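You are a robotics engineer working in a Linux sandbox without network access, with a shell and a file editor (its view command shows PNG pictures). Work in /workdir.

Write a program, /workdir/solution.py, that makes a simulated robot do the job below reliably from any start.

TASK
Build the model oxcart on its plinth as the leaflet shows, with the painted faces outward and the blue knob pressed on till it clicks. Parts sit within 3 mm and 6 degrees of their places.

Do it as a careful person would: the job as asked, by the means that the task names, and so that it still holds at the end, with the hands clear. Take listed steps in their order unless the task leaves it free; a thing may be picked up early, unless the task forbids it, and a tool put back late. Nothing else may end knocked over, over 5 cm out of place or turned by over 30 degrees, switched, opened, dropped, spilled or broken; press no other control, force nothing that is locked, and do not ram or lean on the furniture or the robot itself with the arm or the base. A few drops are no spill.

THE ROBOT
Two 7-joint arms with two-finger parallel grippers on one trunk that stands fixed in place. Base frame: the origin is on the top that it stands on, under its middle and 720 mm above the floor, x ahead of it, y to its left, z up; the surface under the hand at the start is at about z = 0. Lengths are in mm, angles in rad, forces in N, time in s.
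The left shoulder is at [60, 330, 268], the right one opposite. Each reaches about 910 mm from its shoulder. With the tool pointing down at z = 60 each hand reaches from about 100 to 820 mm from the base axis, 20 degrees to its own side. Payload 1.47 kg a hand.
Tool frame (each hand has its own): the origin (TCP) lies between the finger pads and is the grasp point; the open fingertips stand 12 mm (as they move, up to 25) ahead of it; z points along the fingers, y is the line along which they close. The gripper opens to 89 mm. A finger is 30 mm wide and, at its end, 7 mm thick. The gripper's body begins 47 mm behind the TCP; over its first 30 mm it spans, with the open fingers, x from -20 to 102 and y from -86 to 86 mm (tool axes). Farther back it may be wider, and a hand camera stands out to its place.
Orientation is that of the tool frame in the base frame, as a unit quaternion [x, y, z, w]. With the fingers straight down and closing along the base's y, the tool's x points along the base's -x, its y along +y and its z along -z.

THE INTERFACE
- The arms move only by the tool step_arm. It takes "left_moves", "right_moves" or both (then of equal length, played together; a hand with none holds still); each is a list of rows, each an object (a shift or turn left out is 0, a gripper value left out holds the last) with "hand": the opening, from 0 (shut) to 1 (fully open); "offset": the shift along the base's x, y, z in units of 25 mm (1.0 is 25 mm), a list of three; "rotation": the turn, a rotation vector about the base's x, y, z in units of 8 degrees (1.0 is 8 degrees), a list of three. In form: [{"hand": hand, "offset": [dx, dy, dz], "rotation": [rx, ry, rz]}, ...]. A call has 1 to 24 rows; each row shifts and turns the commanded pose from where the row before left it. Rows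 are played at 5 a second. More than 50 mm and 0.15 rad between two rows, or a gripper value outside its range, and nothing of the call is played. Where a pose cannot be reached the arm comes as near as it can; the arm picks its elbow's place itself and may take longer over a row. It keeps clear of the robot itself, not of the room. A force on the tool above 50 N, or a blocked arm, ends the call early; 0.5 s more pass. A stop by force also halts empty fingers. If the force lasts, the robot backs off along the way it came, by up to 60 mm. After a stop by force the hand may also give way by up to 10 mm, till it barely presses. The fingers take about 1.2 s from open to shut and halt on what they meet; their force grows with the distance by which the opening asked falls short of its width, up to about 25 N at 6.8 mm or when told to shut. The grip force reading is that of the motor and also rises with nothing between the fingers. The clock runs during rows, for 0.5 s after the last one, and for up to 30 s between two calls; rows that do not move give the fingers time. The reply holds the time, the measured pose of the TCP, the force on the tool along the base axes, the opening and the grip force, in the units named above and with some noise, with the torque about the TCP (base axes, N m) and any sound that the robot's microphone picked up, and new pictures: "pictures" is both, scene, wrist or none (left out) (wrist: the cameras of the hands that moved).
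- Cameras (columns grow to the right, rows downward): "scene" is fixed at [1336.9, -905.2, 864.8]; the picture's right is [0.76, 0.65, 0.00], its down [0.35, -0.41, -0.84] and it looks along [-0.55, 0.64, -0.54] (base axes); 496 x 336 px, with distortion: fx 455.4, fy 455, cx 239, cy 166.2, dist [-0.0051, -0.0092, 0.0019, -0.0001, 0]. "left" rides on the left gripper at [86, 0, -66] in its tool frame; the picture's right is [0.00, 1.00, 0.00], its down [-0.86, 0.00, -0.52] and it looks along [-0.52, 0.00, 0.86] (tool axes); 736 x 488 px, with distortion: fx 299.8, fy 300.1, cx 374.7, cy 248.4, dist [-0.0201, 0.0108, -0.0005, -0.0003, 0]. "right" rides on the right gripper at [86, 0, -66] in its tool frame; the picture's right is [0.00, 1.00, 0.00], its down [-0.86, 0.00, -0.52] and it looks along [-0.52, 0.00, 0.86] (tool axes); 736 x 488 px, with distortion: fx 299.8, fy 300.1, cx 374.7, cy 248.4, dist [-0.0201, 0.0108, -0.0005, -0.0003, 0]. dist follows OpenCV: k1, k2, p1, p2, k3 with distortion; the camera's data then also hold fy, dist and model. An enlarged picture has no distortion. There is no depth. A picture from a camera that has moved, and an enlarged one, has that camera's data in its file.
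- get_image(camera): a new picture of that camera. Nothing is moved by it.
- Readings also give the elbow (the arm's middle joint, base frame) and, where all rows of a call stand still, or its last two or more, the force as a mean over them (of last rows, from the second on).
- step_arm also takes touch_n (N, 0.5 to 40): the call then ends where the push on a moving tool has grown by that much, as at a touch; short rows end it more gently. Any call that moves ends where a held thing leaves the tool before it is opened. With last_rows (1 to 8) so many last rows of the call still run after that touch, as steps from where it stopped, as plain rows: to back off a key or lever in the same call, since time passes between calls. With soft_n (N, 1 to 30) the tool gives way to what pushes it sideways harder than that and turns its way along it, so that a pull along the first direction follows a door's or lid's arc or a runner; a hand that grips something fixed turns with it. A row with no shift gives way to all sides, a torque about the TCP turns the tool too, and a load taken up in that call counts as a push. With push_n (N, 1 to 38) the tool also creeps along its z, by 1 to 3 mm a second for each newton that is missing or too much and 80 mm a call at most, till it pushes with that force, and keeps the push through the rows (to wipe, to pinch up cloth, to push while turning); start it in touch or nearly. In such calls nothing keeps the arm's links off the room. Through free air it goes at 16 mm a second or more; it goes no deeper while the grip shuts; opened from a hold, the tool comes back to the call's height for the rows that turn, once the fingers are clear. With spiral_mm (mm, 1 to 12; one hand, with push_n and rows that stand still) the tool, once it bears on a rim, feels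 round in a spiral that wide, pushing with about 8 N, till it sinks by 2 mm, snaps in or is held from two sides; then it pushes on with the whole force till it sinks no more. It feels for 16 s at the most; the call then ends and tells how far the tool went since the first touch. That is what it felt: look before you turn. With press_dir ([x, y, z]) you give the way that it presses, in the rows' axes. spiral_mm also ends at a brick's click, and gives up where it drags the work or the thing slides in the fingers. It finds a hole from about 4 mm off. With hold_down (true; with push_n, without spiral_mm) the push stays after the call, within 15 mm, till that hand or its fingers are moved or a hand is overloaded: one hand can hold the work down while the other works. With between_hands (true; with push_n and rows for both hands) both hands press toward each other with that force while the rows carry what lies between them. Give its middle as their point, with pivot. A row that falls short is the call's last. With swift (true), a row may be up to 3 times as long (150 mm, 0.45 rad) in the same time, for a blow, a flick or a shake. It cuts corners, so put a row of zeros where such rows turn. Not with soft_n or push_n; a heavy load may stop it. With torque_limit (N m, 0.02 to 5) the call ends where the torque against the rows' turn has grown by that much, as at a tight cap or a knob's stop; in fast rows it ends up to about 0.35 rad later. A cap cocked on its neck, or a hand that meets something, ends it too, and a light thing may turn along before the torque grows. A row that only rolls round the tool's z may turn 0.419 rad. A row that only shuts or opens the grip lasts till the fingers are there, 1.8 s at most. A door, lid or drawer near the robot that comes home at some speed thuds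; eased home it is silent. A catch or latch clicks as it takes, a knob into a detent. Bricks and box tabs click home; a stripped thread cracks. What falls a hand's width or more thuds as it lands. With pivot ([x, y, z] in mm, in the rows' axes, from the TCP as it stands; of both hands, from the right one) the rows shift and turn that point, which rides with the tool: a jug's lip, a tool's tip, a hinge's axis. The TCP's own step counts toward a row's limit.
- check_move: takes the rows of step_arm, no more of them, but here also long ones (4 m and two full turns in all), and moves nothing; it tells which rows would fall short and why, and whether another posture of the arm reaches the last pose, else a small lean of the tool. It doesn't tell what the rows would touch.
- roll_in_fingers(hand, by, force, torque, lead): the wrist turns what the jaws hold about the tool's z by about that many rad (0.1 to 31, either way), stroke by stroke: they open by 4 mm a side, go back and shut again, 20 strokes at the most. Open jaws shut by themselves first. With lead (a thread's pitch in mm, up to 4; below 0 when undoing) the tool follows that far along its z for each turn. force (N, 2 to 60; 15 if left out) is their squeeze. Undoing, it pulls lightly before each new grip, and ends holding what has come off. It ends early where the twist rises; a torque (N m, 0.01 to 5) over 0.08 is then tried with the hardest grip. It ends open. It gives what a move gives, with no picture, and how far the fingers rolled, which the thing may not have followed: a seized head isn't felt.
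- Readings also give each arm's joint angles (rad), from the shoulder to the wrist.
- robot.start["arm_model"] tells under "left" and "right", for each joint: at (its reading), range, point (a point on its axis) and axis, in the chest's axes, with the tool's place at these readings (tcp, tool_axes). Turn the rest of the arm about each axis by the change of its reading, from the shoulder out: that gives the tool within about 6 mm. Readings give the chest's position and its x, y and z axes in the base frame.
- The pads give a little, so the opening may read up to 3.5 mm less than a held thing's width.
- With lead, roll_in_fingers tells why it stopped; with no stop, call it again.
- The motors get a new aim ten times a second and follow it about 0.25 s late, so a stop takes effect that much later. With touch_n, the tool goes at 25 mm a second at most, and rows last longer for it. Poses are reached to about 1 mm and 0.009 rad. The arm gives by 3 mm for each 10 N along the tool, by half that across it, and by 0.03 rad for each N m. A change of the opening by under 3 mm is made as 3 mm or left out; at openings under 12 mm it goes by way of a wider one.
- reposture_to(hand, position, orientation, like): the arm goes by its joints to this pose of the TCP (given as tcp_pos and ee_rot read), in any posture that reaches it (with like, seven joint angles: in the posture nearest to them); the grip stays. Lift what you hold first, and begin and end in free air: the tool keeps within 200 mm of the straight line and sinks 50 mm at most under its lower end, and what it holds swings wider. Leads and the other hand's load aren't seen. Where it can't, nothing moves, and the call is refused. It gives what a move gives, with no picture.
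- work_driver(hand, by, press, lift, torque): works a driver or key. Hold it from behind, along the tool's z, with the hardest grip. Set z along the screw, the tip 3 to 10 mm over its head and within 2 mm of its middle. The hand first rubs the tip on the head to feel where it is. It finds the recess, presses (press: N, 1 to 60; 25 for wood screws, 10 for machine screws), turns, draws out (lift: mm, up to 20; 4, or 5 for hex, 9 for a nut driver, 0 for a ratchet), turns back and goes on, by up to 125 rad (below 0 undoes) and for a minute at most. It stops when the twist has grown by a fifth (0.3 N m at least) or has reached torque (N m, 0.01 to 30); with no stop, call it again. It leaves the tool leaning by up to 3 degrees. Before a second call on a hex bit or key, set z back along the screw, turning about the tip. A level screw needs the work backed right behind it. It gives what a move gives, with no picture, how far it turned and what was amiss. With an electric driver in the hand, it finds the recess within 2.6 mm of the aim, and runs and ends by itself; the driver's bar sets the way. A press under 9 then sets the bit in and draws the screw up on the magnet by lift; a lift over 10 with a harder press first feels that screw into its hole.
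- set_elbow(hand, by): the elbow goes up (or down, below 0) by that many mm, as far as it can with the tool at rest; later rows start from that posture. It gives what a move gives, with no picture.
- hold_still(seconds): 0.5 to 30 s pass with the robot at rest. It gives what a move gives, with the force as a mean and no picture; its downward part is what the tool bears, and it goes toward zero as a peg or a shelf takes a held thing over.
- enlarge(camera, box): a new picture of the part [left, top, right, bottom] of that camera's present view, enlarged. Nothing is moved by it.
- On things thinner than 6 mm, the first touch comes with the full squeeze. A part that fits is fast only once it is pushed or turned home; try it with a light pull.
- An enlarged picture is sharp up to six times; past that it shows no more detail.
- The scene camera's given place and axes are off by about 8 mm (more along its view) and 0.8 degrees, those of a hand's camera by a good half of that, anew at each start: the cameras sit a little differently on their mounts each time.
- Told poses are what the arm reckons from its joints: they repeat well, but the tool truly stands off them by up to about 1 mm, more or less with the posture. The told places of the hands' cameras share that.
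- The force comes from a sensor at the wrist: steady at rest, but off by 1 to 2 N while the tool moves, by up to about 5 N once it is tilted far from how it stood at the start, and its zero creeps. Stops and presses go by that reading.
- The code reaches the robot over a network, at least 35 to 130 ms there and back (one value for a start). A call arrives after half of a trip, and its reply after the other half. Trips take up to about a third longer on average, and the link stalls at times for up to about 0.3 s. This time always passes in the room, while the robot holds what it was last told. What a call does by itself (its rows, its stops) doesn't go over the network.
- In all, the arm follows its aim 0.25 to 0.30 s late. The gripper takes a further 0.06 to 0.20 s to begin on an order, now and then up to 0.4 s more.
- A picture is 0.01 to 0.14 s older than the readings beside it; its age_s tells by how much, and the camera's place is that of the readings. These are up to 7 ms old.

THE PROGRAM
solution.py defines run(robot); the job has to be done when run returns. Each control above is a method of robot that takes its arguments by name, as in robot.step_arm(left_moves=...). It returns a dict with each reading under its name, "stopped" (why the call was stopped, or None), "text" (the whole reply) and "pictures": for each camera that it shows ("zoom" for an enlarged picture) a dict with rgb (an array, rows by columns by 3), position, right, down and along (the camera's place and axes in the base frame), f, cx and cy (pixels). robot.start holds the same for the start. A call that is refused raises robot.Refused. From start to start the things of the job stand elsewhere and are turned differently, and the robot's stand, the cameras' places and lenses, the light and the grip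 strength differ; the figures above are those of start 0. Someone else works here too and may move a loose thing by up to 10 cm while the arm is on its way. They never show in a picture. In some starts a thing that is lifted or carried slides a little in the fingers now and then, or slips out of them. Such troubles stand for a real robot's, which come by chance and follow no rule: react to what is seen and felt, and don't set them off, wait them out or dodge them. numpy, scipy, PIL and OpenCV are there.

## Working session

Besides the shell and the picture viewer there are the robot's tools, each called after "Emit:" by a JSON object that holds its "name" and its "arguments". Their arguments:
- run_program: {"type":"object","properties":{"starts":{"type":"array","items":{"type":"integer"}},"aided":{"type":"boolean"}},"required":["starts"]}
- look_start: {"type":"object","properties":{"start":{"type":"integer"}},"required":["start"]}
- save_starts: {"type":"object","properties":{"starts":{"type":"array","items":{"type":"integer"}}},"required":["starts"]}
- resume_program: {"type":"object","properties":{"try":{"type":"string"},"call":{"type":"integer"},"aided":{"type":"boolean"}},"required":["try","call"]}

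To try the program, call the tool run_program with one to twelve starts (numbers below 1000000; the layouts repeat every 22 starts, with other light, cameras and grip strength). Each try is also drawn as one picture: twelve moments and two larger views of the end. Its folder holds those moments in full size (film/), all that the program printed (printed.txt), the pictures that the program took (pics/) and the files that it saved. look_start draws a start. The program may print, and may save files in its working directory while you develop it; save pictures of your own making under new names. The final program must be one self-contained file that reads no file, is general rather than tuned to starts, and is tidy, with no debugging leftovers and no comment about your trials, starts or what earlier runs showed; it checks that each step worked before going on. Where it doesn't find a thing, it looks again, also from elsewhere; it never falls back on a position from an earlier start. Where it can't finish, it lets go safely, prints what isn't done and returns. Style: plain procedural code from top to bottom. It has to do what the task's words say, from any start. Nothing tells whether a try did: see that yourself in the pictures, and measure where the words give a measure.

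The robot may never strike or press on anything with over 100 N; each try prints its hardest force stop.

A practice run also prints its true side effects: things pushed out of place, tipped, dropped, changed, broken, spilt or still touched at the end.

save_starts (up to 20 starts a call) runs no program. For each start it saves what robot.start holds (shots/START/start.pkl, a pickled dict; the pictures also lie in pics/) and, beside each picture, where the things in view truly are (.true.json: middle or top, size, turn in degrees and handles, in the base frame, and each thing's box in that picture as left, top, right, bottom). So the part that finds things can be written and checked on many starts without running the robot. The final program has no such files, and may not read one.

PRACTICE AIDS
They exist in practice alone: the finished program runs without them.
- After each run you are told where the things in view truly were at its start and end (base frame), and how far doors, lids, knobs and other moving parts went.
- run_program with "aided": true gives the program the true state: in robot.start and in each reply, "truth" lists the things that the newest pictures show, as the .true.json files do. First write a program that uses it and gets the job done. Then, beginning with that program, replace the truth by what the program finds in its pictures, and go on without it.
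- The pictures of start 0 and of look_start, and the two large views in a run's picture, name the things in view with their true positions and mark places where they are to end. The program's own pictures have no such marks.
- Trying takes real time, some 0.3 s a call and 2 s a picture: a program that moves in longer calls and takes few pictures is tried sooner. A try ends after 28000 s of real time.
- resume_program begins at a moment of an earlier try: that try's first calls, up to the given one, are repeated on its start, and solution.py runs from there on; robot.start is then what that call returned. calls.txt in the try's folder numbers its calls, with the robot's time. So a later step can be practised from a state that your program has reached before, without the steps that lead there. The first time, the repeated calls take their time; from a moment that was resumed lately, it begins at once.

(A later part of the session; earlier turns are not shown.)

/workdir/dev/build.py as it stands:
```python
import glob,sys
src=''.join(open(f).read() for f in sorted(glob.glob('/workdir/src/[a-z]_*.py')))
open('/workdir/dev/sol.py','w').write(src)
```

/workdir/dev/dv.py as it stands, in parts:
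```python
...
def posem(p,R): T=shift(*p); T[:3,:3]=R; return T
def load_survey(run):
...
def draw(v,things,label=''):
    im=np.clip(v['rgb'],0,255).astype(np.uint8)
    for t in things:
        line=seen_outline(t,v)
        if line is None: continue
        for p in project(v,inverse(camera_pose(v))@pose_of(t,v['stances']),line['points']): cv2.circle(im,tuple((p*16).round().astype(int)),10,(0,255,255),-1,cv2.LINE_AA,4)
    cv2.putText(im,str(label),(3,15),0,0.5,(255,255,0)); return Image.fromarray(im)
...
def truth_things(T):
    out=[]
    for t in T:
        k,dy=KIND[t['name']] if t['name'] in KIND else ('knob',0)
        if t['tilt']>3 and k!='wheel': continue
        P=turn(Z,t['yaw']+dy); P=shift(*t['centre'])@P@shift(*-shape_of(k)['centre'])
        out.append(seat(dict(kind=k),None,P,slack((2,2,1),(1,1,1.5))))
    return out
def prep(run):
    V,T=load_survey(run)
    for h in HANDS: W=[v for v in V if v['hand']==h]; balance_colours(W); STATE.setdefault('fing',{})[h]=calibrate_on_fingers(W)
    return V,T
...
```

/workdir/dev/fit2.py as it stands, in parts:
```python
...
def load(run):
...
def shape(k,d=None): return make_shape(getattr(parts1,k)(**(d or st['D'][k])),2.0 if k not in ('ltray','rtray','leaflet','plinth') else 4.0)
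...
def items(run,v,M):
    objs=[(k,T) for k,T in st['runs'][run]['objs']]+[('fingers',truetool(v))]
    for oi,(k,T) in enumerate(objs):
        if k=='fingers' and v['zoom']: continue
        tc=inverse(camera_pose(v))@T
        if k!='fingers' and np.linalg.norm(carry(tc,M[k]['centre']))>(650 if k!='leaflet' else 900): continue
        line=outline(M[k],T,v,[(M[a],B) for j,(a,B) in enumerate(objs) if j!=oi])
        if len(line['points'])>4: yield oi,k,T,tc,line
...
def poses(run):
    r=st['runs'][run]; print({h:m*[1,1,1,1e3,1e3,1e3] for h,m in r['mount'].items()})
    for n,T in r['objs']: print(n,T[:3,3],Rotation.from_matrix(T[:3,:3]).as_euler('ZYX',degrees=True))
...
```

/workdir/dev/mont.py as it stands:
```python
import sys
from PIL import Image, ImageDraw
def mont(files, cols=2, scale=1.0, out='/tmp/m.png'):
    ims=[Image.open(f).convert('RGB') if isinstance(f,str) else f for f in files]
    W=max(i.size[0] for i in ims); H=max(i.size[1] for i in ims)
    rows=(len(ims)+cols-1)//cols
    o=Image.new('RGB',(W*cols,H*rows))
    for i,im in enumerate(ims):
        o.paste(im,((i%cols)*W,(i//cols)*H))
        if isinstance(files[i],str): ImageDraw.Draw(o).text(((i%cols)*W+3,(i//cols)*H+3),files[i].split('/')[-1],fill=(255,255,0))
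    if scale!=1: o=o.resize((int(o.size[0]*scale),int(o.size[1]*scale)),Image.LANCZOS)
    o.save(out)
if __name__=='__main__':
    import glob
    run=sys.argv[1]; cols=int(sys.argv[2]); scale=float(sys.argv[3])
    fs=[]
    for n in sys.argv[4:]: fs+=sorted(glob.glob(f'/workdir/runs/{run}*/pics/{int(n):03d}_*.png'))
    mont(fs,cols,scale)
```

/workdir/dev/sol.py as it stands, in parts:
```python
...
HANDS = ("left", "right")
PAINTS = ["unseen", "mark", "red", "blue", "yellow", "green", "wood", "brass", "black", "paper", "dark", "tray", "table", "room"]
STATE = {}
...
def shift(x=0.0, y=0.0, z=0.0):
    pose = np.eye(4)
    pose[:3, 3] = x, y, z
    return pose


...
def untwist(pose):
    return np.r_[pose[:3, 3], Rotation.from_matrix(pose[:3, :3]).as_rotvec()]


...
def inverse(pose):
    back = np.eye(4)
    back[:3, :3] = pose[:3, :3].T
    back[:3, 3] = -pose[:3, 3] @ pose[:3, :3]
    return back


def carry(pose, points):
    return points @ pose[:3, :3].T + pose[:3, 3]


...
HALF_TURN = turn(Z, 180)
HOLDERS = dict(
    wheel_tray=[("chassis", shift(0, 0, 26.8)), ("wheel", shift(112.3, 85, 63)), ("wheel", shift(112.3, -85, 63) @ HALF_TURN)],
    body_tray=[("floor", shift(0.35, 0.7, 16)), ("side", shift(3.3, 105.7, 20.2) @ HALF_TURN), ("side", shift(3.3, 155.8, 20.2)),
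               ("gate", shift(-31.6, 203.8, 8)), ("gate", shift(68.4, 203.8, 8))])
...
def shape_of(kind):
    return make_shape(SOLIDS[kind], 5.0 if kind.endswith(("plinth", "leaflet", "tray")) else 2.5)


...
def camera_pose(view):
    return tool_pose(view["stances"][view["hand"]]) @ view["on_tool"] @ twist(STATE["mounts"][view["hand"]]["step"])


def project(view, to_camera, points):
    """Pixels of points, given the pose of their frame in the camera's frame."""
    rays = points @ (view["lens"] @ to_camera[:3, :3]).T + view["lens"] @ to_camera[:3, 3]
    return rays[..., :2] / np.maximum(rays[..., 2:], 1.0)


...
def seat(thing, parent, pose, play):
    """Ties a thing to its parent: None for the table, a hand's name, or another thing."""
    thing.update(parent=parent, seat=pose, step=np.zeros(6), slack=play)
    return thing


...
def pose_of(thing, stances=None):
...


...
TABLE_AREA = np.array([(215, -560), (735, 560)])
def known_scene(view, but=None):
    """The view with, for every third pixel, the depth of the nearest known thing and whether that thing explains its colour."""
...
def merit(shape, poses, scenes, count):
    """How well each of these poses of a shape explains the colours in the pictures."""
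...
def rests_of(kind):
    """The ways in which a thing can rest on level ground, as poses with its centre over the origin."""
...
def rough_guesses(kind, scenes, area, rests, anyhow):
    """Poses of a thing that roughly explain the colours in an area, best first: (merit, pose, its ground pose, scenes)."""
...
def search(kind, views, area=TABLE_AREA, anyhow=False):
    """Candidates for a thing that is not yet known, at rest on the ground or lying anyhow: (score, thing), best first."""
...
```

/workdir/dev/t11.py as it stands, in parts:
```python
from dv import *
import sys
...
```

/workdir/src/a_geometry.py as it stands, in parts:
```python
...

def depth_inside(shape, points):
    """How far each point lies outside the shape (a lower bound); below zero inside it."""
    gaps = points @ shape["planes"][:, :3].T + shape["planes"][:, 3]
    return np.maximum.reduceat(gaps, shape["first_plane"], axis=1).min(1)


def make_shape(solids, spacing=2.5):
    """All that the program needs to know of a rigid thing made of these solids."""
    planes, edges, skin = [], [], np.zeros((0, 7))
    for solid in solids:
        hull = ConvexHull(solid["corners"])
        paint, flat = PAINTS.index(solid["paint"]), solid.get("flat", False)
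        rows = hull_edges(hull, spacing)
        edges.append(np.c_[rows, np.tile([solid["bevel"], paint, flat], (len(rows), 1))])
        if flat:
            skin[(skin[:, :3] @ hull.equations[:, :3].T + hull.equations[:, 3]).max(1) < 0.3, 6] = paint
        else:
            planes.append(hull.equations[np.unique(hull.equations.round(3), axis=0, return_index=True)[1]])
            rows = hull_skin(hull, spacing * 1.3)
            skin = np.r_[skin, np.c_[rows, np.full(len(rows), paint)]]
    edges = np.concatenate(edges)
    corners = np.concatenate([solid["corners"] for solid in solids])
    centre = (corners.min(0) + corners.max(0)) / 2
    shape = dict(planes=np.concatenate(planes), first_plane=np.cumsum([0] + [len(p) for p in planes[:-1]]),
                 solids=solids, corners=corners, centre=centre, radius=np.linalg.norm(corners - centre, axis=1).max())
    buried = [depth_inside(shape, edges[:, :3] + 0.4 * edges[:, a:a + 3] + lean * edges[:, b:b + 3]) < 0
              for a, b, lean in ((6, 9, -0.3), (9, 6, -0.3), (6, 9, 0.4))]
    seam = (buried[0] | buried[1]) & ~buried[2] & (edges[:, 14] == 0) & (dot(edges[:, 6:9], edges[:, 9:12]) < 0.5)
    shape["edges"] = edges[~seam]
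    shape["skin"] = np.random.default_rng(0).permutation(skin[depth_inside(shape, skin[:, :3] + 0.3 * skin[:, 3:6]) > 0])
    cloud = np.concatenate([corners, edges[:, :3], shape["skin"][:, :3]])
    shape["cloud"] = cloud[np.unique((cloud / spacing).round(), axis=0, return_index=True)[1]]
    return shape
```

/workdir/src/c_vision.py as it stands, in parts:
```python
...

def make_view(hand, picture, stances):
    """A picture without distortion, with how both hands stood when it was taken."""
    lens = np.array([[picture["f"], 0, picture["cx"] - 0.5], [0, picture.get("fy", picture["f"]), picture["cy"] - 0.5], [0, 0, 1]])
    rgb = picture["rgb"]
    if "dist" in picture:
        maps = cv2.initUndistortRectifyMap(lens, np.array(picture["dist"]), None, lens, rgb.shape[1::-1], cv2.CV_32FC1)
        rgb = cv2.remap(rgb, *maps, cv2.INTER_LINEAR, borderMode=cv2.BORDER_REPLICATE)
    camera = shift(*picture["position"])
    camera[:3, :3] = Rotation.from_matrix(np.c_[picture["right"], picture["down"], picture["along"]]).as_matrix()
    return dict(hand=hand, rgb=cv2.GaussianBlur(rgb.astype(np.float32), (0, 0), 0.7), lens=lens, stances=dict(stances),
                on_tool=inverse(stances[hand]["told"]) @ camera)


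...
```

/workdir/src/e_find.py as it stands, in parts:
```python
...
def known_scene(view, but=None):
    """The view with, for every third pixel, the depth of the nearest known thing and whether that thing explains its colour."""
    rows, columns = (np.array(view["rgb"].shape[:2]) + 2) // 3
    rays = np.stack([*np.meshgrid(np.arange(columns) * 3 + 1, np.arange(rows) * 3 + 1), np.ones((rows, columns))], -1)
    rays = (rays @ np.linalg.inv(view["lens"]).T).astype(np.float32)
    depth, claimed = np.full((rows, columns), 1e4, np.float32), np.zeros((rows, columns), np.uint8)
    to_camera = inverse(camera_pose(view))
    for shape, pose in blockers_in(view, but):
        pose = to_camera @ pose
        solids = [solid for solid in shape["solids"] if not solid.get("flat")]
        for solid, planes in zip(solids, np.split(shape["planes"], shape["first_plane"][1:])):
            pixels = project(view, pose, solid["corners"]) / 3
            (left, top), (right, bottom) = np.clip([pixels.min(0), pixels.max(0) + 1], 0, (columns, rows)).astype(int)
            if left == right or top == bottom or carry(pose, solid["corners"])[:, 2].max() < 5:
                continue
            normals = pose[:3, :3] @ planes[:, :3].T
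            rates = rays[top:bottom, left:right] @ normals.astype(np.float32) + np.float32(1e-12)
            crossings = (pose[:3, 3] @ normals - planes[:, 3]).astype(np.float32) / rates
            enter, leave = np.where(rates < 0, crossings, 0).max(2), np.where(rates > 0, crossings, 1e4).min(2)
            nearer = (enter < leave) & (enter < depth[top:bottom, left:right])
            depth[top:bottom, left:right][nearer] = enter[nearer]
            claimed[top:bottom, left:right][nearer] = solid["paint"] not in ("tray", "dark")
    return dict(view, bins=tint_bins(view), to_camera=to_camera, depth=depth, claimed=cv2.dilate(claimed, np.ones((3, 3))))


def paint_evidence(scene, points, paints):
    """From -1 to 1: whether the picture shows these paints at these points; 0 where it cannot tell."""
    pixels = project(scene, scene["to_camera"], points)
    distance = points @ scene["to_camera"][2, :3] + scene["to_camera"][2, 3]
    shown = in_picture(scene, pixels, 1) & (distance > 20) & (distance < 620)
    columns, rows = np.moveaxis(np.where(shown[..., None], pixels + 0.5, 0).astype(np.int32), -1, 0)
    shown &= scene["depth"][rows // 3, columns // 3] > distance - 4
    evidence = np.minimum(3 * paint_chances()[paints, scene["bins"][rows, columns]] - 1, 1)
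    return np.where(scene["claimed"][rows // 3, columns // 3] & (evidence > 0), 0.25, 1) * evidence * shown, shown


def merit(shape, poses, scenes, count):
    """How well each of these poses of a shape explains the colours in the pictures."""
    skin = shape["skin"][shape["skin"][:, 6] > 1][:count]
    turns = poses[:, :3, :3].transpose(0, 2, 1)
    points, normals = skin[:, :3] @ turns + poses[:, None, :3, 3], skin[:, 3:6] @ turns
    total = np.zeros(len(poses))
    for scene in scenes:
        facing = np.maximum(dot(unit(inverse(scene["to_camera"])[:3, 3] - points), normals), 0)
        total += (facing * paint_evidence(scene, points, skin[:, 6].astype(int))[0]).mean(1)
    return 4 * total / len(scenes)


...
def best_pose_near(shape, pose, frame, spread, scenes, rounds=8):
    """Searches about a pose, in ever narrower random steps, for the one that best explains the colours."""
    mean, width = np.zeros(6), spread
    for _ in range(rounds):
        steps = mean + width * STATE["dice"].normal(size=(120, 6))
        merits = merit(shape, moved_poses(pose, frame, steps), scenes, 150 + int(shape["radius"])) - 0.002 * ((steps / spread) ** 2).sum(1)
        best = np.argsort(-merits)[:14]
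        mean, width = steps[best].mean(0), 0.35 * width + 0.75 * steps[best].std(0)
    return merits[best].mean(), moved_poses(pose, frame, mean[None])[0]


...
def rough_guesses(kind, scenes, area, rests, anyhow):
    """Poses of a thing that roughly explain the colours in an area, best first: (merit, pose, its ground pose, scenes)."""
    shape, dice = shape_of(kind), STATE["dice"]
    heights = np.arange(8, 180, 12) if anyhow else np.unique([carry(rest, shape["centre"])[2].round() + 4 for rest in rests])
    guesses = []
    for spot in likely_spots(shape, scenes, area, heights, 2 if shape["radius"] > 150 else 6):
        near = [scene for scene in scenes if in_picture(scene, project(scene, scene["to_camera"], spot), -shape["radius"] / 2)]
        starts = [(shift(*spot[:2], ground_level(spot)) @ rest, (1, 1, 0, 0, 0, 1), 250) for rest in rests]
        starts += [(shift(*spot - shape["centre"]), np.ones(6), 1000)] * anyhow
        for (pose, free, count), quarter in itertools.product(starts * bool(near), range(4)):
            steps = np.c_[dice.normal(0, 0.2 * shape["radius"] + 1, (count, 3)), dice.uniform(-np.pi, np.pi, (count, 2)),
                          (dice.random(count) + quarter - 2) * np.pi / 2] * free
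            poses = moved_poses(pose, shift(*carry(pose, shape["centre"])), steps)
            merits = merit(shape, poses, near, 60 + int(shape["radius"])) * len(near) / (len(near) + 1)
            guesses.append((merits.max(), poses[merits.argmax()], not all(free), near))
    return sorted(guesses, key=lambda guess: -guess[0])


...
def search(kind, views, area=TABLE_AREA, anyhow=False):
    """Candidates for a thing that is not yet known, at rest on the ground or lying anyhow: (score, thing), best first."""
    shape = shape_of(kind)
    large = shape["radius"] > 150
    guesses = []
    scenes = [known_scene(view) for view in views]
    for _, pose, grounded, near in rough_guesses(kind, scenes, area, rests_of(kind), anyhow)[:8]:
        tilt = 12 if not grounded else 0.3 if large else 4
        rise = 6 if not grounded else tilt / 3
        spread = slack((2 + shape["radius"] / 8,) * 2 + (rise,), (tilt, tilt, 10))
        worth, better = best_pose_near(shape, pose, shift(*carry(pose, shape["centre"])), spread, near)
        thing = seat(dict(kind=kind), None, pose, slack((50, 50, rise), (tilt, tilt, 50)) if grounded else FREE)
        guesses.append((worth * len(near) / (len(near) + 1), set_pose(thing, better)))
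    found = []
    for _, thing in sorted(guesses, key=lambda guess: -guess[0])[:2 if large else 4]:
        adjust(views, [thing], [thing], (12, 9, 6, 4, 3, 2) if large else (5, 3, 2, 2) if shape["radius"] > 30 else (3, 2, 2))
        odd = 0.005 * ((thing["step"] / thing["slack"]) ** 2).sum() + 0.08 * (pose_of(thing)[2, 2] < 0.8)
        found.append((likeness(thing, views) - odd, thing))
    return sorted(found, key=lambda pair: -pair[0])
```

```bash
cd /workdir; export OMP_NUM_THREADS=1; python - <<'E'
p='src/e_find.py'; s=open(p).read()
s=s.replace('2 if shape["radius"] > 150 else 6','4 if shape["radius"] > 150 else 6')
s=s.replace('''    found = []
    for _, thing in sorted(guesses, key=lambda guess: -guess[0])[:2 if large else 4]:
''','''    guesses, found = [thing for _, thing in sorted(guesses, key=lambda guess: -guess[0])[:4]], []
    if guesses and kind == "plinth":
        guesses[1:] = [seat(dict(kind=kind), None, pose_of(guesses[0]) @ HALF_TURN, guesses[0]["slack"])]
    for thing in guesses[:2 if large else 4]:
''')
open(p,'w').write(s)
E
cd dev; sed -i '/ontool/d' t11.py; python build.py; (python t11.py 0 > /tmp/o0 & sleep 2; python t11.py 1 > /tmp/o1; wait); cat /tmp/o0 /tmp/o1
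python - <<'E'
from dv import *
L=pickle.load(open('/workdir/runs/004_start0/log.pkl','rb'))
for l in L[1:14]:
    for c,p in l['pics'].items():
        h=l.get('cam',c); T=posem(*l[h]); print(c,l[h][0],carry(inverse(T),np.array(p['position'])),Rotation.from_matrix(l[h][1]).as_quat()*1000)
E
```

```text
006_start0 0.51/0.43 [ 397. -291.    2.] 0.10/0.09 [ 571. -200. -178.] 0.53/0.36 [473. -18.  -2.] 0.36/0.34 [272. -60.  -4.] 22s
006_start2 0.51/0.51 [ 388. -344.   -4.] 0.05/0.05 [ 424. -433.   -4.] 0.55/0.37 [481. -71.  -0.] 0.37/0.33 [288. -35.  -9.] 21s
006_start4 0.57/0.37 [ 395. -269.   -1.] 0.10/0.10 [ 564. -185.  180.] 0.55/0.37 [490. -16.   0.] 0.41/0.40 [260.  -9.  -8.] 21s
006_start9 0.63/0.60 [ 396. -346.    0.] 0.50/0.08 [419. 124.  -2.] 0.60/0.40 [468. -89.   0.] 0.37/0.37 [267. -56.  -2.] 20s
006_start14 0.64/0.64 [ 404. -338.    1.] 0.14/0.10 [ 446. -424.    1.] 0.53/0.36 [480. -61.  -5.] 0.39/0.38 [301. -56.  -2.] 21s
006_start1 0.56/0.55 [ 388. -344.   -5.] 0.59/0.05 [437. 129.   0.] 0.51/0.35 [491. -77.   2.] 0.41/0.40 [272. -33.   2.] 22s
006_start3 0.50/0.50 [ 372. -331.    1.] 0.15/0.15 [ 418. -415.    0.] 0.46/0.31 [513. -64. 179.] 0.38/0.37 [281. -30.   1.] 22s
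006_start7 0.54/0.54 [ 399. -296.   -5.] 0.64/0.09 [436. 180.  -0.] 0.48/0.36 [475. -11.  -6.] 0.33/0.31 [279. -55.  -1.] 21s
006_start13 0.52/0.52 [ 387. -300.   -6.] 0.64/0.16 [443. 178.  -1.] 0.50/0.36 [ 469.  -16. -179.] 0.41/0.40 [282. -38.  -3.] 20s
006_start19 0.74/0.73 [ 389. -308.    2.] 0.09/0.08 [ 434. -392.    2.] 0.68/0.48 [476. -11.   4.] 0.43/0.39 [292.  12.  -6.] 21s
right [438.2 -11.6 211.6] [ 86.36   0.72 -66.33] [174.93 984.58   0.    -1.  ]
zoom [438.2 -11.6 211.6] [ 86.36   0.72 -66.63] [174.93 984.58   0.    -1.  ]
zoom [438.2 -11.6 211.6] [ 86.24   0.66 -66.63] [174.93 984.58   0.    -1.  ]
right [455.2  44.2 201.4] [ 87.28   0.58 -66.72] [701.03 701.03 -92.    93.  ]
zoom [455.2  44.2 201.4] [ 87.25   0.58 -66.82] [701.03 701.03 -92.    93.  ]
zoom [455.2  44.2 201.4] [ 87.23   0.48 -66.92] [701.03 701.03 -92.    93.  ]
right [513.2   2.8 201.9] [ 87.24  -0.23 -66.29] [ 976.26  173.05 -128.03   24.01]
zoom [513.2   2.8 201.9] [ 87.26  -0.26 -65.87] [ 976.26  173.05 -128.03   24.01]
zoom [513.2   2.8 201.9] [ 87.29  -0.36 -65.88] [ 976.26  173.05 -128.03   24.01]
right [443.5 -13.4 212.8] [ 86.56  -1.03 -66.22] [ 980.97 -173.99   85.     14.  ]
zoom [443.5 -13.4 212.8] [ 86.65  -0.97 -66.01] [ 980.97 -173.99   85.     14.  ]
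zoom [443.5 -13.4 212.8] [ 86.84  -1.04 -65.97] [ 980.97 -173.99   85.     14.  ]
right [455.6 -80.4 201.5] [ 85.34  -0.45 -66.77] [-699.96  701.96   94.99   90.99]
```

```bash
cd /workdir/dev; export OMP_NUM_THREADS=1; python - <<'E'
from dv import *
for run in ('006_start0','006_start3','006_start19'):
  L=pickle.load(open(f'/workdir/runs/{run}/log.pkl','rb'))
  for h in HANDS:
    A=[];b=[]
    for l in L[1:]:
        if h in l['pics']:
            p=l['pics'][h]; A.append(np.c_[l[h][1],np.eye(3)]); b.append(np.array(p['position'])-l[h][0])
            if run=='006_start0' and h=='right': print(l[h][0],carry(inverse(posem(*l[h])),np.array(p['position'])),b[-1]-l[h][1]@[86,0,-66])
    A=np.concatenate(A);b=np.concatenate(b); x=np.linalg.lstsq(A,b,rcond=None)[0]; print(run,h,x,(A@x-b).reshape(-1,3).std(0))
E
cat ../runs/006_start0/printed.txt | head -12 | cut -c1-200
```

```text
006_start0 left [ 86.39   0.04 -65.76   0.11   0.34   0.49] [0.19 0.13 0.18]
[480.5 -48.6 285. ] [ 86.42   0.59 -66.34] [0.12 0.68 0.41]
[ 480.4 -165.1  272.7] [ 87.06   0.23 -66.6 ] [0.23 1.15 0.41]
[ 551.6 -415.5  278.3] [ 86.17   0.87 -66.53] [0.52 0.7  0.55]
[ 485.5 -373.8  283. ] [ 86.9   -0.58 -66.32] [0.78 0.73 0.31]
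[ 500.2 -358.3  264.8] [ 85.91  -0.46 -66.05] [0.46 0.08 0.07]
[479.9 -67.4 285.1] [ 86.55  -0.84 -66.22] [0.92 0.38 0.26]
006_start0 right [ 86.41  -0.07 -66.78   0.45   0.61  -0.44] [0.13 0.06 0.11]
006_start3 left [ 86.35  -0.04 -66.39  -0.24   0.5    0.06] [0.09 0.12 0.07]
006_start3 right [ 86.39   0.05 -66.01  -0.19   1.15   0.26] [0.15 0.15 0.14]
006_start19 left [ 86.4   -0.   -66.68  -0.53   0.2   -0.38] [0.14 0.1  0.23]
006_start19 right [ 86.35   0.07 -66.51  -0.75   0.89  -0.22] [0.12 0.19 0.2 ]
left repo [379.6 480.  329.9] err [-0.4  0.  -0.1] [ 0.16 -0.    0.16] dq [-0.01 -0.    0.01  0.    0.   -0.   -0.  ] q [-0.44 -0.42  0.    2.16 -0.    1.41 -2.01] dt 2.8 None
right repo [480.9 -49.2 285.6] err [ 0.45 -0.43  0.35] [ 0.2   0.19 -0.19] dq [-0.07 -0.    0.07 -0.   -0.01  0.    0.01] q [ 0.52  0.14  0.    1.7   0.17  1.36 -1.97] dt 1.7 None
right repo [ 480.4 -165.6  272.8] err [ 0.4  -0.34  0.09] [-0.14 -0.09 -0.07] dq [-0.02  0.    0.02 -0.   -0.    0.    0.  ] q [ 0.45 -0.03  0.    1.94 -0.16  1.31 -1.07] dt 2.0 None
right repo [ 551.7 -415.8  278.1] err [ 0.12  0.31 -0.44] [0.06 0.27 0.03] dq [ 0.03  0.   -0.04 -0.01  0.01  0.01 -0.01] q [-0.24  0.37  0.    1.39  0.13  1.71 -2.77] dt 2.9 None
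right repo [ 485.4 -373.8  283.1] err [-0.15 -0.07 -0.18] [-0.22 -0.13 -0.13] dq [ 0.01 -0.   -0.01  0.   -0.   -0.    0.01] q [-0.1  -0.17  0.    2.06 -0.    1.25 -0.28] dt 3.8 None
right repo [ 500.1 -358.6  264.6] err [ 0.1  -0.41  0.32] [ 0.11 -0.02  0.16] dq [-0.01 -0.    0.01 -0.    0.    0.   -0.01] q [-0.19 -0.08  0.    2.04  0.27  1.25  1.29] dt 2.8 None
right repo [479.9 -67.5 285.2] err [ 0.67 -1.03 -0.15] [-0.18  0.13 -0.07] dq [-0.4   0.01  0.4  -0.   -0.01  0.01  0.01] q [ 0.6   0.03  0.    1.85 -0.09  1.23  1.24] dt 2.7 None
right repo [ 380.2 -479.8  329.9] err [ 0.2  0.2 -0.1] [-0.08 -0.08 -0.  ] dq [ 0. -0. -0.  0. -0. -0.  0.] q [-0.44 -0.43  0.    2.16 -0.    1.41 -2.01] dt 5.5 None
left repo [480.   47.8 284.6] err [-0.45 -0.97 -0.65] [ 0.14  0.17 -0.24] dq [-0.03  0.    0.04 -0.   -0.01  0.    0.  ] q [ 0.52  0.14  0.    1.7   0.17  1.36 -1.97] dt 2.0 None
left repo [480.4 165.4 272.6] err [ 0.4   0.14 -0.11] [ 0.06  0.01 -0.08] dq [ 0.02  0.   -0.02 -0.   -0.    0.   -0.  ] q [ 0.45 -0.03  0.    1.94 -0.16  1.31 -1.07] dt 2.1 None
left repo [551.6 416.2 278.6] err [0.02 0.09 0.06] [-0.05 -0.08  0.12] dq [-0.02 -0.    0.02  0.   -0.   -0.    0.01] q [-0.24  0.37  0.    1.39  0.13  1.71 -2.77] dt 3.0 None
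left repo [485.5 373.9 283.1] err [-0.05  0.17 -0.18] [-0.24 -0.09  0.02] dq [ 0.01 -0.   -0.01  0.    0.    0.   -0.  ] q [-0.1  -0.17  0.    2.06 -0.    1.25 -0.28] dt 3.9 None
```

```bash
cd /workdir; export OMP_NUM_THREADS=1; python - <<'E'
p='src/e_find.py'; s=open(p).read()
s=s.replace('''claimed[top:bottom, left:right][nearer] = solid["paint"] not in ("tray", "dark")''','''claimed[top:bottom, left:right][nearer] = PAINTS.index(solid["paint"]) if solid["paint"] in ("tray", "dark") else 255''')
s=s.replace('''    return np.where(scene["claimed"][rows // 3, columns // 3] & (evidence > 0), 0.25, 1) * evidence * shown, shown
''','''    claimed = scene["claimed"][rows // 3, columns // 3]
    return np.where(((claimed == 255) | (claimed == paints)) & (evidence > 0), 0.25, 1) * evidence * shown, shown
''')
s=s.replace('''the depth of the nearest known thing and whether that thing explains its colour."""''','''the depth of the nearest known thing and the paint it accounts for (255: any)."""''')
open(p,'w').write(s)
p='src/c_vision.py'; s=open(p).read()
s=s.replace('''    camera = shift(*picture["position"])
    camera[:3, :3] = Rotation.from_matrix(np.c_[picture["right"], picture["down"], picture["along"]]).as_matrix()
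    return dict(hand=hand, rgb=cv2.GaussianBlur(rgb.astype(np.float32), (0, 0), 0.7), lens=lens, stances=dict(stances),
                on_tool=inverse(stances[hand]["told"]) @ camera)
''','''    on_tool, axes = shift(*CAMERA_AT), np.c_[picture["right"], picture["down"], picture["along"]]
    on_tool[:3, :3] = stances[hand]["told"][:3, :3].T @ Rotation.from_matrix(axes).as_matrix()
    return dict(hand=hand, rgb=cv2.GaussianBlur(rgb.astype(np.float32), (0, 0), 0.7), lens=lens, stances=dict(stances), on_tool=on_tool)
''')
s=s.replace('''def make_view(''','''CAMERA_AT = np.array([86.0, 0.0, -66.0])


def make_view(''')
open(p,'w').write(s)
E
cd dev; python build.py; (python t11.py 0 > /tmp/o0 & sleep 2; python t11.py 1 > /tmp/o1; wait); cat /tmp/o0 /tmp/o1
python - <<'E'
from dv import *
o=[]
for i in range(20):
    s=pickle.load(open(f'/workdir/shots/{i}/start.pkl','rb'))
    for h in HANDS:
        T=posem(s[h+'_tcp_pos'],Rotation.from_quat(s[h+'_ee_rot']).as_matrix()); o.append(carry(inverse(T),np.array(s['pictures'][h]['position'])))
print(np.min(o,0),np.max(o,0))
E
```

```text
006_start0 0.46/0.36 [ 396. -291.    2.] 0.23/0.22 [421. 173. -10.] 0.50/0.36 [473. -18.  -1.] 0.36/0.35 [273. -62.  -4.] 22s
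006_start2 0.74/0.74 [ 389. -347.   -3.] 0.26/0.25 [401. 126.  -9.] 0.69/0.46 [482. -70.  -0.] 0.42/0.37 [290. -36.  -8.] 21s
006_start4 0.68/0.41 [ 396. -270.   -1.] 0.77/0.77 [436. 179.   0.] 0.73/0.48 [490. -15.   0.] 0.44/0.43 [260.  -9.  -9.] 22s
006_start9 0.71/0.56 [ 397. -346.    0.] 0.66/0.66 [422. 123.  -2.] 0.68/0.43 [470. -89.  -0.] 0.41/0.38 [271. -54.  -1.] 20s
006_start14 0.63/0.62 [ 403. -338.    1.] 0.49/0.49 [436. 130.  -0.] 0.55/0.37 [479. -61.  -5.] 0.44/0.43 [304. -53.  -1.] 21s
006_start1 0.75/0.75 [ 388. -347.   -4.] 0.59/0.58 [436. 129.   0.] 0.62/0.40 [491. -77.   2.] 0.44/0.40 [272. -32.   2.] 22s
006_start3 0.53/0.53 [ 372. -331.    1.] 0.25/0.25 [407. 122.  -7.] 0.54/0.38 [511. -65. 180.] 0.40/0.36 [278. -33.   2.] 21s
006_start7 0.48/0.48 [ 398. -295.   -5.] 0.48/0.48 [435. 182.  -0.] 0.42/0.31 [475. -11.  -6.] 0.31/0.28 [275. -56.  -1.] 22s
006_start13 0.61/0.61 [ 387. -301.   -6.] 0.68/0.68 [443. 178.  -1.] 0.63/0.42 [ 469.  -16. -179.] 0.41/0.39 [282. -38.  -3.] 21s
006_start19 0.78/0.77 [ 390. -309.    2.] 0.65/0.64 [436. 179.  -0.] 0.69/0.48 [476. -11.   4.] 0.44/0.43 [289.  11.  -7.] 22s
[ 83.4   -0.93 -66.67] [ 87.4    1.53 -62.  ]
```

```bash
cd /workdir/dev; export OMP_NUM_THREADS=1; python - <<'E'
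from dv import *
ims=[]
for run in ('006_start0','006_start7','006_start13'):
    V,T=load_survey(run)
    for i in (8,9):
        v=V[i]; im=np.clip(v['rgb'],0,255).astype(np.uint8)
        for y in (550,650,750):
          for z,col in ((0,(0,255,0)),(150,(0,255,255))):
            P=np.array([[x,y,z] for x in range(200,760,10)],float)
            for p in project(v,inverse(camera_pose(v)),P):
                if abs(p).max()<2000: cv2.circle(im,tuple(p.round().astype(int)),1,col,-1)
        ims.append(Image.fromarray(im))
mont(ims,2,0.8)
E
```

```text
(no output)
```

View /tmp/m.png

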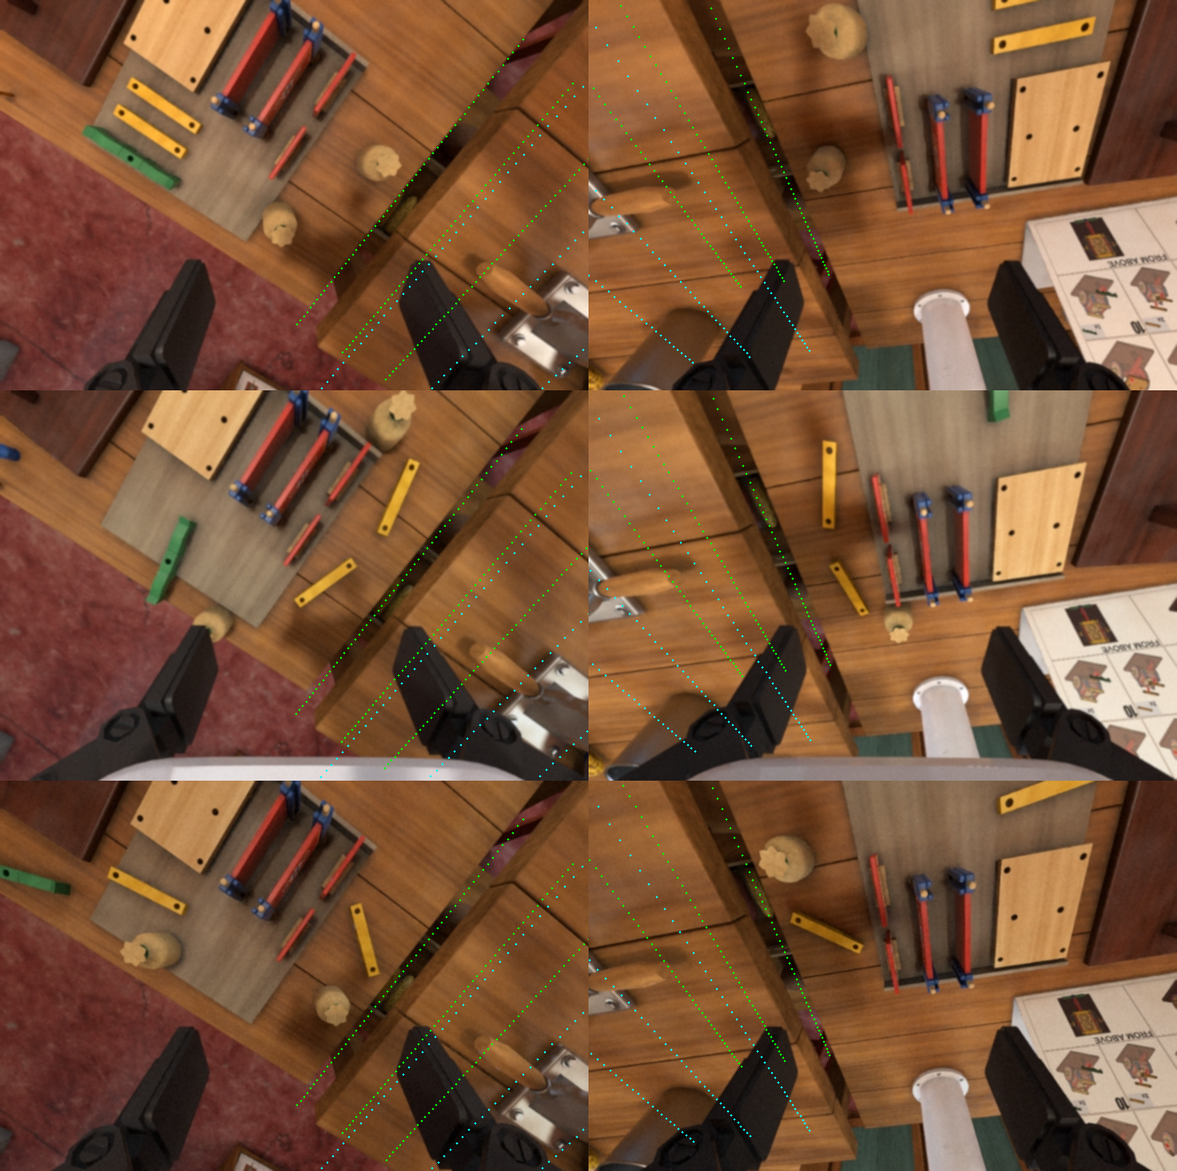

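```bash
cd /workdir/dev; export OMP_NUM_THREADS=1; cat > t12.py <<'E'
from dv import *
for run in ('006_start0','006_start2','006_start3'):
    V,T=prep(run)
    STATE['things'].append(search('full_wheel_tray',V)[0][1])
    fl=[t for t in truth_things(T) if t['kind']=='floor'][0]; P=pose_of(fl); 
    if P[0,0]<0: P=P@HALF_TURN
    P=P@inverse(HOLDERS['body_tray'][0][1]); sh=shape_of('full_body_tray'); sc=[known_scene(v) for v in V]
    f=search('full_body_tray',V)[0][1]
    print(run,untwist(P)*[1,1,1,57,57,57],untwist(pose_of(f))*[1,1,1,57,57,57],sh['radius'],len(sh['skin']))
    for n in (370,3000): print(merit(sh,np.array([P,pose_of(f)]),sc,n)*100)
    print([(round(g[0]*100,1),(untwist(g[1])*[1,1,1,57,57,57])[[0,1,5]].round()) for g in rough_guesses('full_body_tray',sc,TABLE_AREA,rests_of('x') if 0 else rests_of('full_body_tray'),False)[:5]])
E
python t12.py
```

```text
006_start0 [446.65 160.3   -0.03   0.     0.     0.  ] [420.87 172.59  -0.01  -0.1    0.28  -9.45] 213.54402356422904 7069
[6.69 9.6 ]
[ 6.63 -2.81]
[(np.float64(4.1), array([417., 191., -11.])), (np.float64(-6.5), array([463., 190.,   7.])), (np.float64(-8.3), array([465., 120.,  12.])), (np.float64(-8.6), array([ 641.,  440., -163.])), (np.float64(-9.0), array([369., 212., -40.]))]
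006_start2 [425.61 124.32  -0.03   0.     0.    -2.98] [401.38 125.74   0.03   0.08  -0.54  -9.38] 213.54402356422904 7069
[10.5   7.87]
[11.21  4.46]
[(np.float64(12.1), array([399., 119., -11.])), (np.float64(1.8), array([445., 118.,   7.])), (np.float64(0.9), array([389., 130.,  -7.])), (np.float64(-6.7), array([ 601.,  400., -147.])), (np.float64(-8.1), array([ 429., -435.,   -2.]))]
006_start3 [427.64 122.31  -0.03   0.     0.    -0.99] [406.92 122.03  -0.01  -0.18  -0.15  -6.86] 213.54402356422904 7069
[5.46 8.51]
[9.4  0.88]
[(np.float64(13.6), array([399., 137., -11.])), (np.float64(-1.8), array([445., 136.,   7.])), (np.float64(-4.2), array([406.,  80.,   3.])), (np.float64(-6.7), array([351., 176., -40.])), (np.float64(-6.9), array([ 488.,  320., -108.]))]
```

```bash
cd /workdir; export OMP_NUM_THREADS=1; python - <<'E'
p='src/a_geometry.py'; s=open(p).read()
s=s.replace('''def depth_inside(''','''def spread_out(skin):
    """Skin points in such an order that the first so many of them always cover the shape evenly."""
    places, order, gaps = skin[:, :6] * (1, 1, 1, 20, 20, 20), [0], np.inf
    while len(order) < min(len(skin), 1200):
        gaps = np.minimum(gaps, np.linalg.norm(places - places[order[-1]], axis=1))
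        order.append(gaps.argmax())
    return skin[order]


def depth_inside(''')
s=s.replace('''    shape["edges"] = edges[~seam]
    shape["skin"] = np.random.default_rng(0).permutation(skin[depth_inside(shape, skin[:, :3] + 0.3 * skin[:, 3:6]) > 0])
    cloud = np.concatenate([corners, edges[:, :3], shape["skin"][:, :3]])
    shape["cloud"] = cloud[np.unique((cloud / spacing).round(), axis=0, return_index=True)[1]]
    return shape''','''    skin = skin[depth_inside(shape, skin[:, :3] + 0.3 * skin[:, 3:6]) > 0]
    cloud = np.concatenate([corners, edges[:, :3], skin[:, :3]])
    return dict(shape, edges=edges[~seam], skin=spread_out(skin), cloud=cloud[np.unique((cloud / spacing).round(), axis=0, return_index=True)[1]])''')
open(p,'w').write(s)
p='src/e_find.py'; s=open(p).read()
s=s.replace('''    skin = shape["skin"][shape["skin"][:, 6] > 1][:count]
''','''    skin = shape["skin"][(shape["skin"][:, 6] > 1) & ((shape["skin"][:, 3:6] @ poses[:, 2, :3].T).max(1) > -0.8)][:count]
''')
s=s.replace('150 + int(shape["radius"])','120 + 2 * int(shape["radius"])')
open(p,'w').write(s)
E
cd dev; python t12.py;  (python t11.py 0 > /tmp/o0 & sleep 2; python t11.py 1 > /tmp/o1; wait); cat /tmp/o0 /tmp/o1
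```

```text
006_start0 [446.65 160.3   -0.03   0.     0.     0.  ] [446.24 160.13  -0.09  -0.27   0.38   0.25] 213.54402356422904 1200
[12.09 14.18]
[ 8.49 10.57]
[(np.float64(-14.6), array([494., 172.,  17.])), (np.float64(-15.7), array([441., 166., -14.])), (np.float64(-22.6), array([ 632.,  472., -130.])), (np.float64(-23.5), array([465., 120.,  12.])), (np.float64(-23.8), array([ 457., -384.,    6.]))]
006_start2 [425.61 124.32  -0.03   0.     0.    -2.98] [424.5  124.13   0.02  -0.01   0.22  -2.75] 213.54402356422904 1200
[15.97 17.89]
[13.04 14.61]
[(np.float64(-3.1), array([396., 130., -10.])), (np.float64(-4.1), array([445., 118.,   7.])), (np.float64(-10.7), array([389., 130.,  -7.])), (np.float64(-17.8), array([ 429., -435.,   -2.])), (np.float64(-18.4), array([ 443., -462.,    5.]))]
006_start3 [427.64 122.31  -0.03   0.     0.    -0.99] [426.88 122.28  -0.13  -0.19  -0.    -1.45] 213.54402356422904 1200
[18.49 18.44]
[13.21 13.39]
[(np.float64(-15.5), array([432., 137.,  -8.])), (np.float64(-17.4), array([445., 136.,   7.])), (np.float64(-20.6), array([ 535., -269., -177.])), (np.float64(-23.1), array([ 471., -467.,   20.])), (np.float64(-23.8), array([ 424., -436.,   -8.]))]
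006_start0 0.46/0.46 [ 400. -290.    2.] 0.56/0.56 [446. 160.   0.] 0.51/0.35 [471. -18.  -2.] 0.32/0.20 [267. -51.  -6.] 30s
006_start2 0.71/0.71 [ 389. -347.   -3.] 0.65/0.64 [425. 124.  -3.] 0.66/0.42 [482. -70.  -0.] 0.44/0.20 [292. -24.  -6.] 26s
006_start4 0.70/0.70 [ 397. -271.   -0.] 0.73/0.73 [436. 179.   0.] 0.68/0.45 [490. -15.  -0.] 0.62/0.48 [273.   3.  -5.] 27s
006_start9 0.68/0.68 [ 397. -346.    0.] 0.65/0.64 [422. 123.  -2.] 0.65/0.40 [470. -89.  -0.] 0.33/0.17 [269. -48.  -2.] 26s
006_start14 0.60/0.60 [ 404. -338.    1.] 0.50/0.50 [437. 130.   0.] 0.51/0.34 [478. -61.  -5.] 0.45/0.33 [305. -44.  -1.] 26s
006_start1 0.71/0.71 [ 388. -347.   -4.] 0.56/0.56 [436. 129.   0.] 0.59/0.37 [490. -77.   2.] 0.48/0.30 [271. -17.   2.] 29s
006_start3 0.51/0.51 [ 373. -330.    0.] 0.56/0.56 [427. 122.  -1.] 0.51/0.35 [511. -64. 180.] 0.30/0.19 [276. -31.   1.] 26s
006_start7 0.46/0.45 [ 400. -296.   -5.] 0.44/0.43 [436. 181.  -0.] 0.41/0.28 [474. -11.  -6.] 0.41/0.20 [282. -46.   0.] 27s
006_start13 0.57/0.57 [ 388. -301.   -6.] 0.63/0.62 [443. 178.  -1.] 0.57/0.40 [ 468.  -16. -179.] 0.26/0.21 [251. -36.  -9.] 27s
006_start19 0.73/0.73 [ 391. -309.    2.] 0.61/0.61 [436. 179.  -0.] 0.65/0.45 [476. -11.   4.] 0.54/0.53 [299.  22.  -4.] 27s
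```

```bash
cd /workdir/dev; export OMP_NUM_THREADS=1; cat > t12.py <<'E'
from dv import *
ims=[]
for run in ('006_start4','006_start13'):
    V,T=prep(run)
    f=search('leaflet',V)[0][1]; STATE['things'].append(f); print(pose_of(f)[:3])
    ims+=[draw(V[i],[f]) for i in (0,3,5,11)]
mont(ims,4,0.62)
E
python t12.py
```

```text
[[  0.86   0.08  -0.5  273.03]
 [ -0.07   1.     0.04   3.23]
 [  0.5   -0.     0.86   4.11]]
[[  0.86   0.02  -0.51 287.92]
 [ -0.02   1.     0.01 -25.57]
 [  0.51   0.     0.86   4.05]]
```

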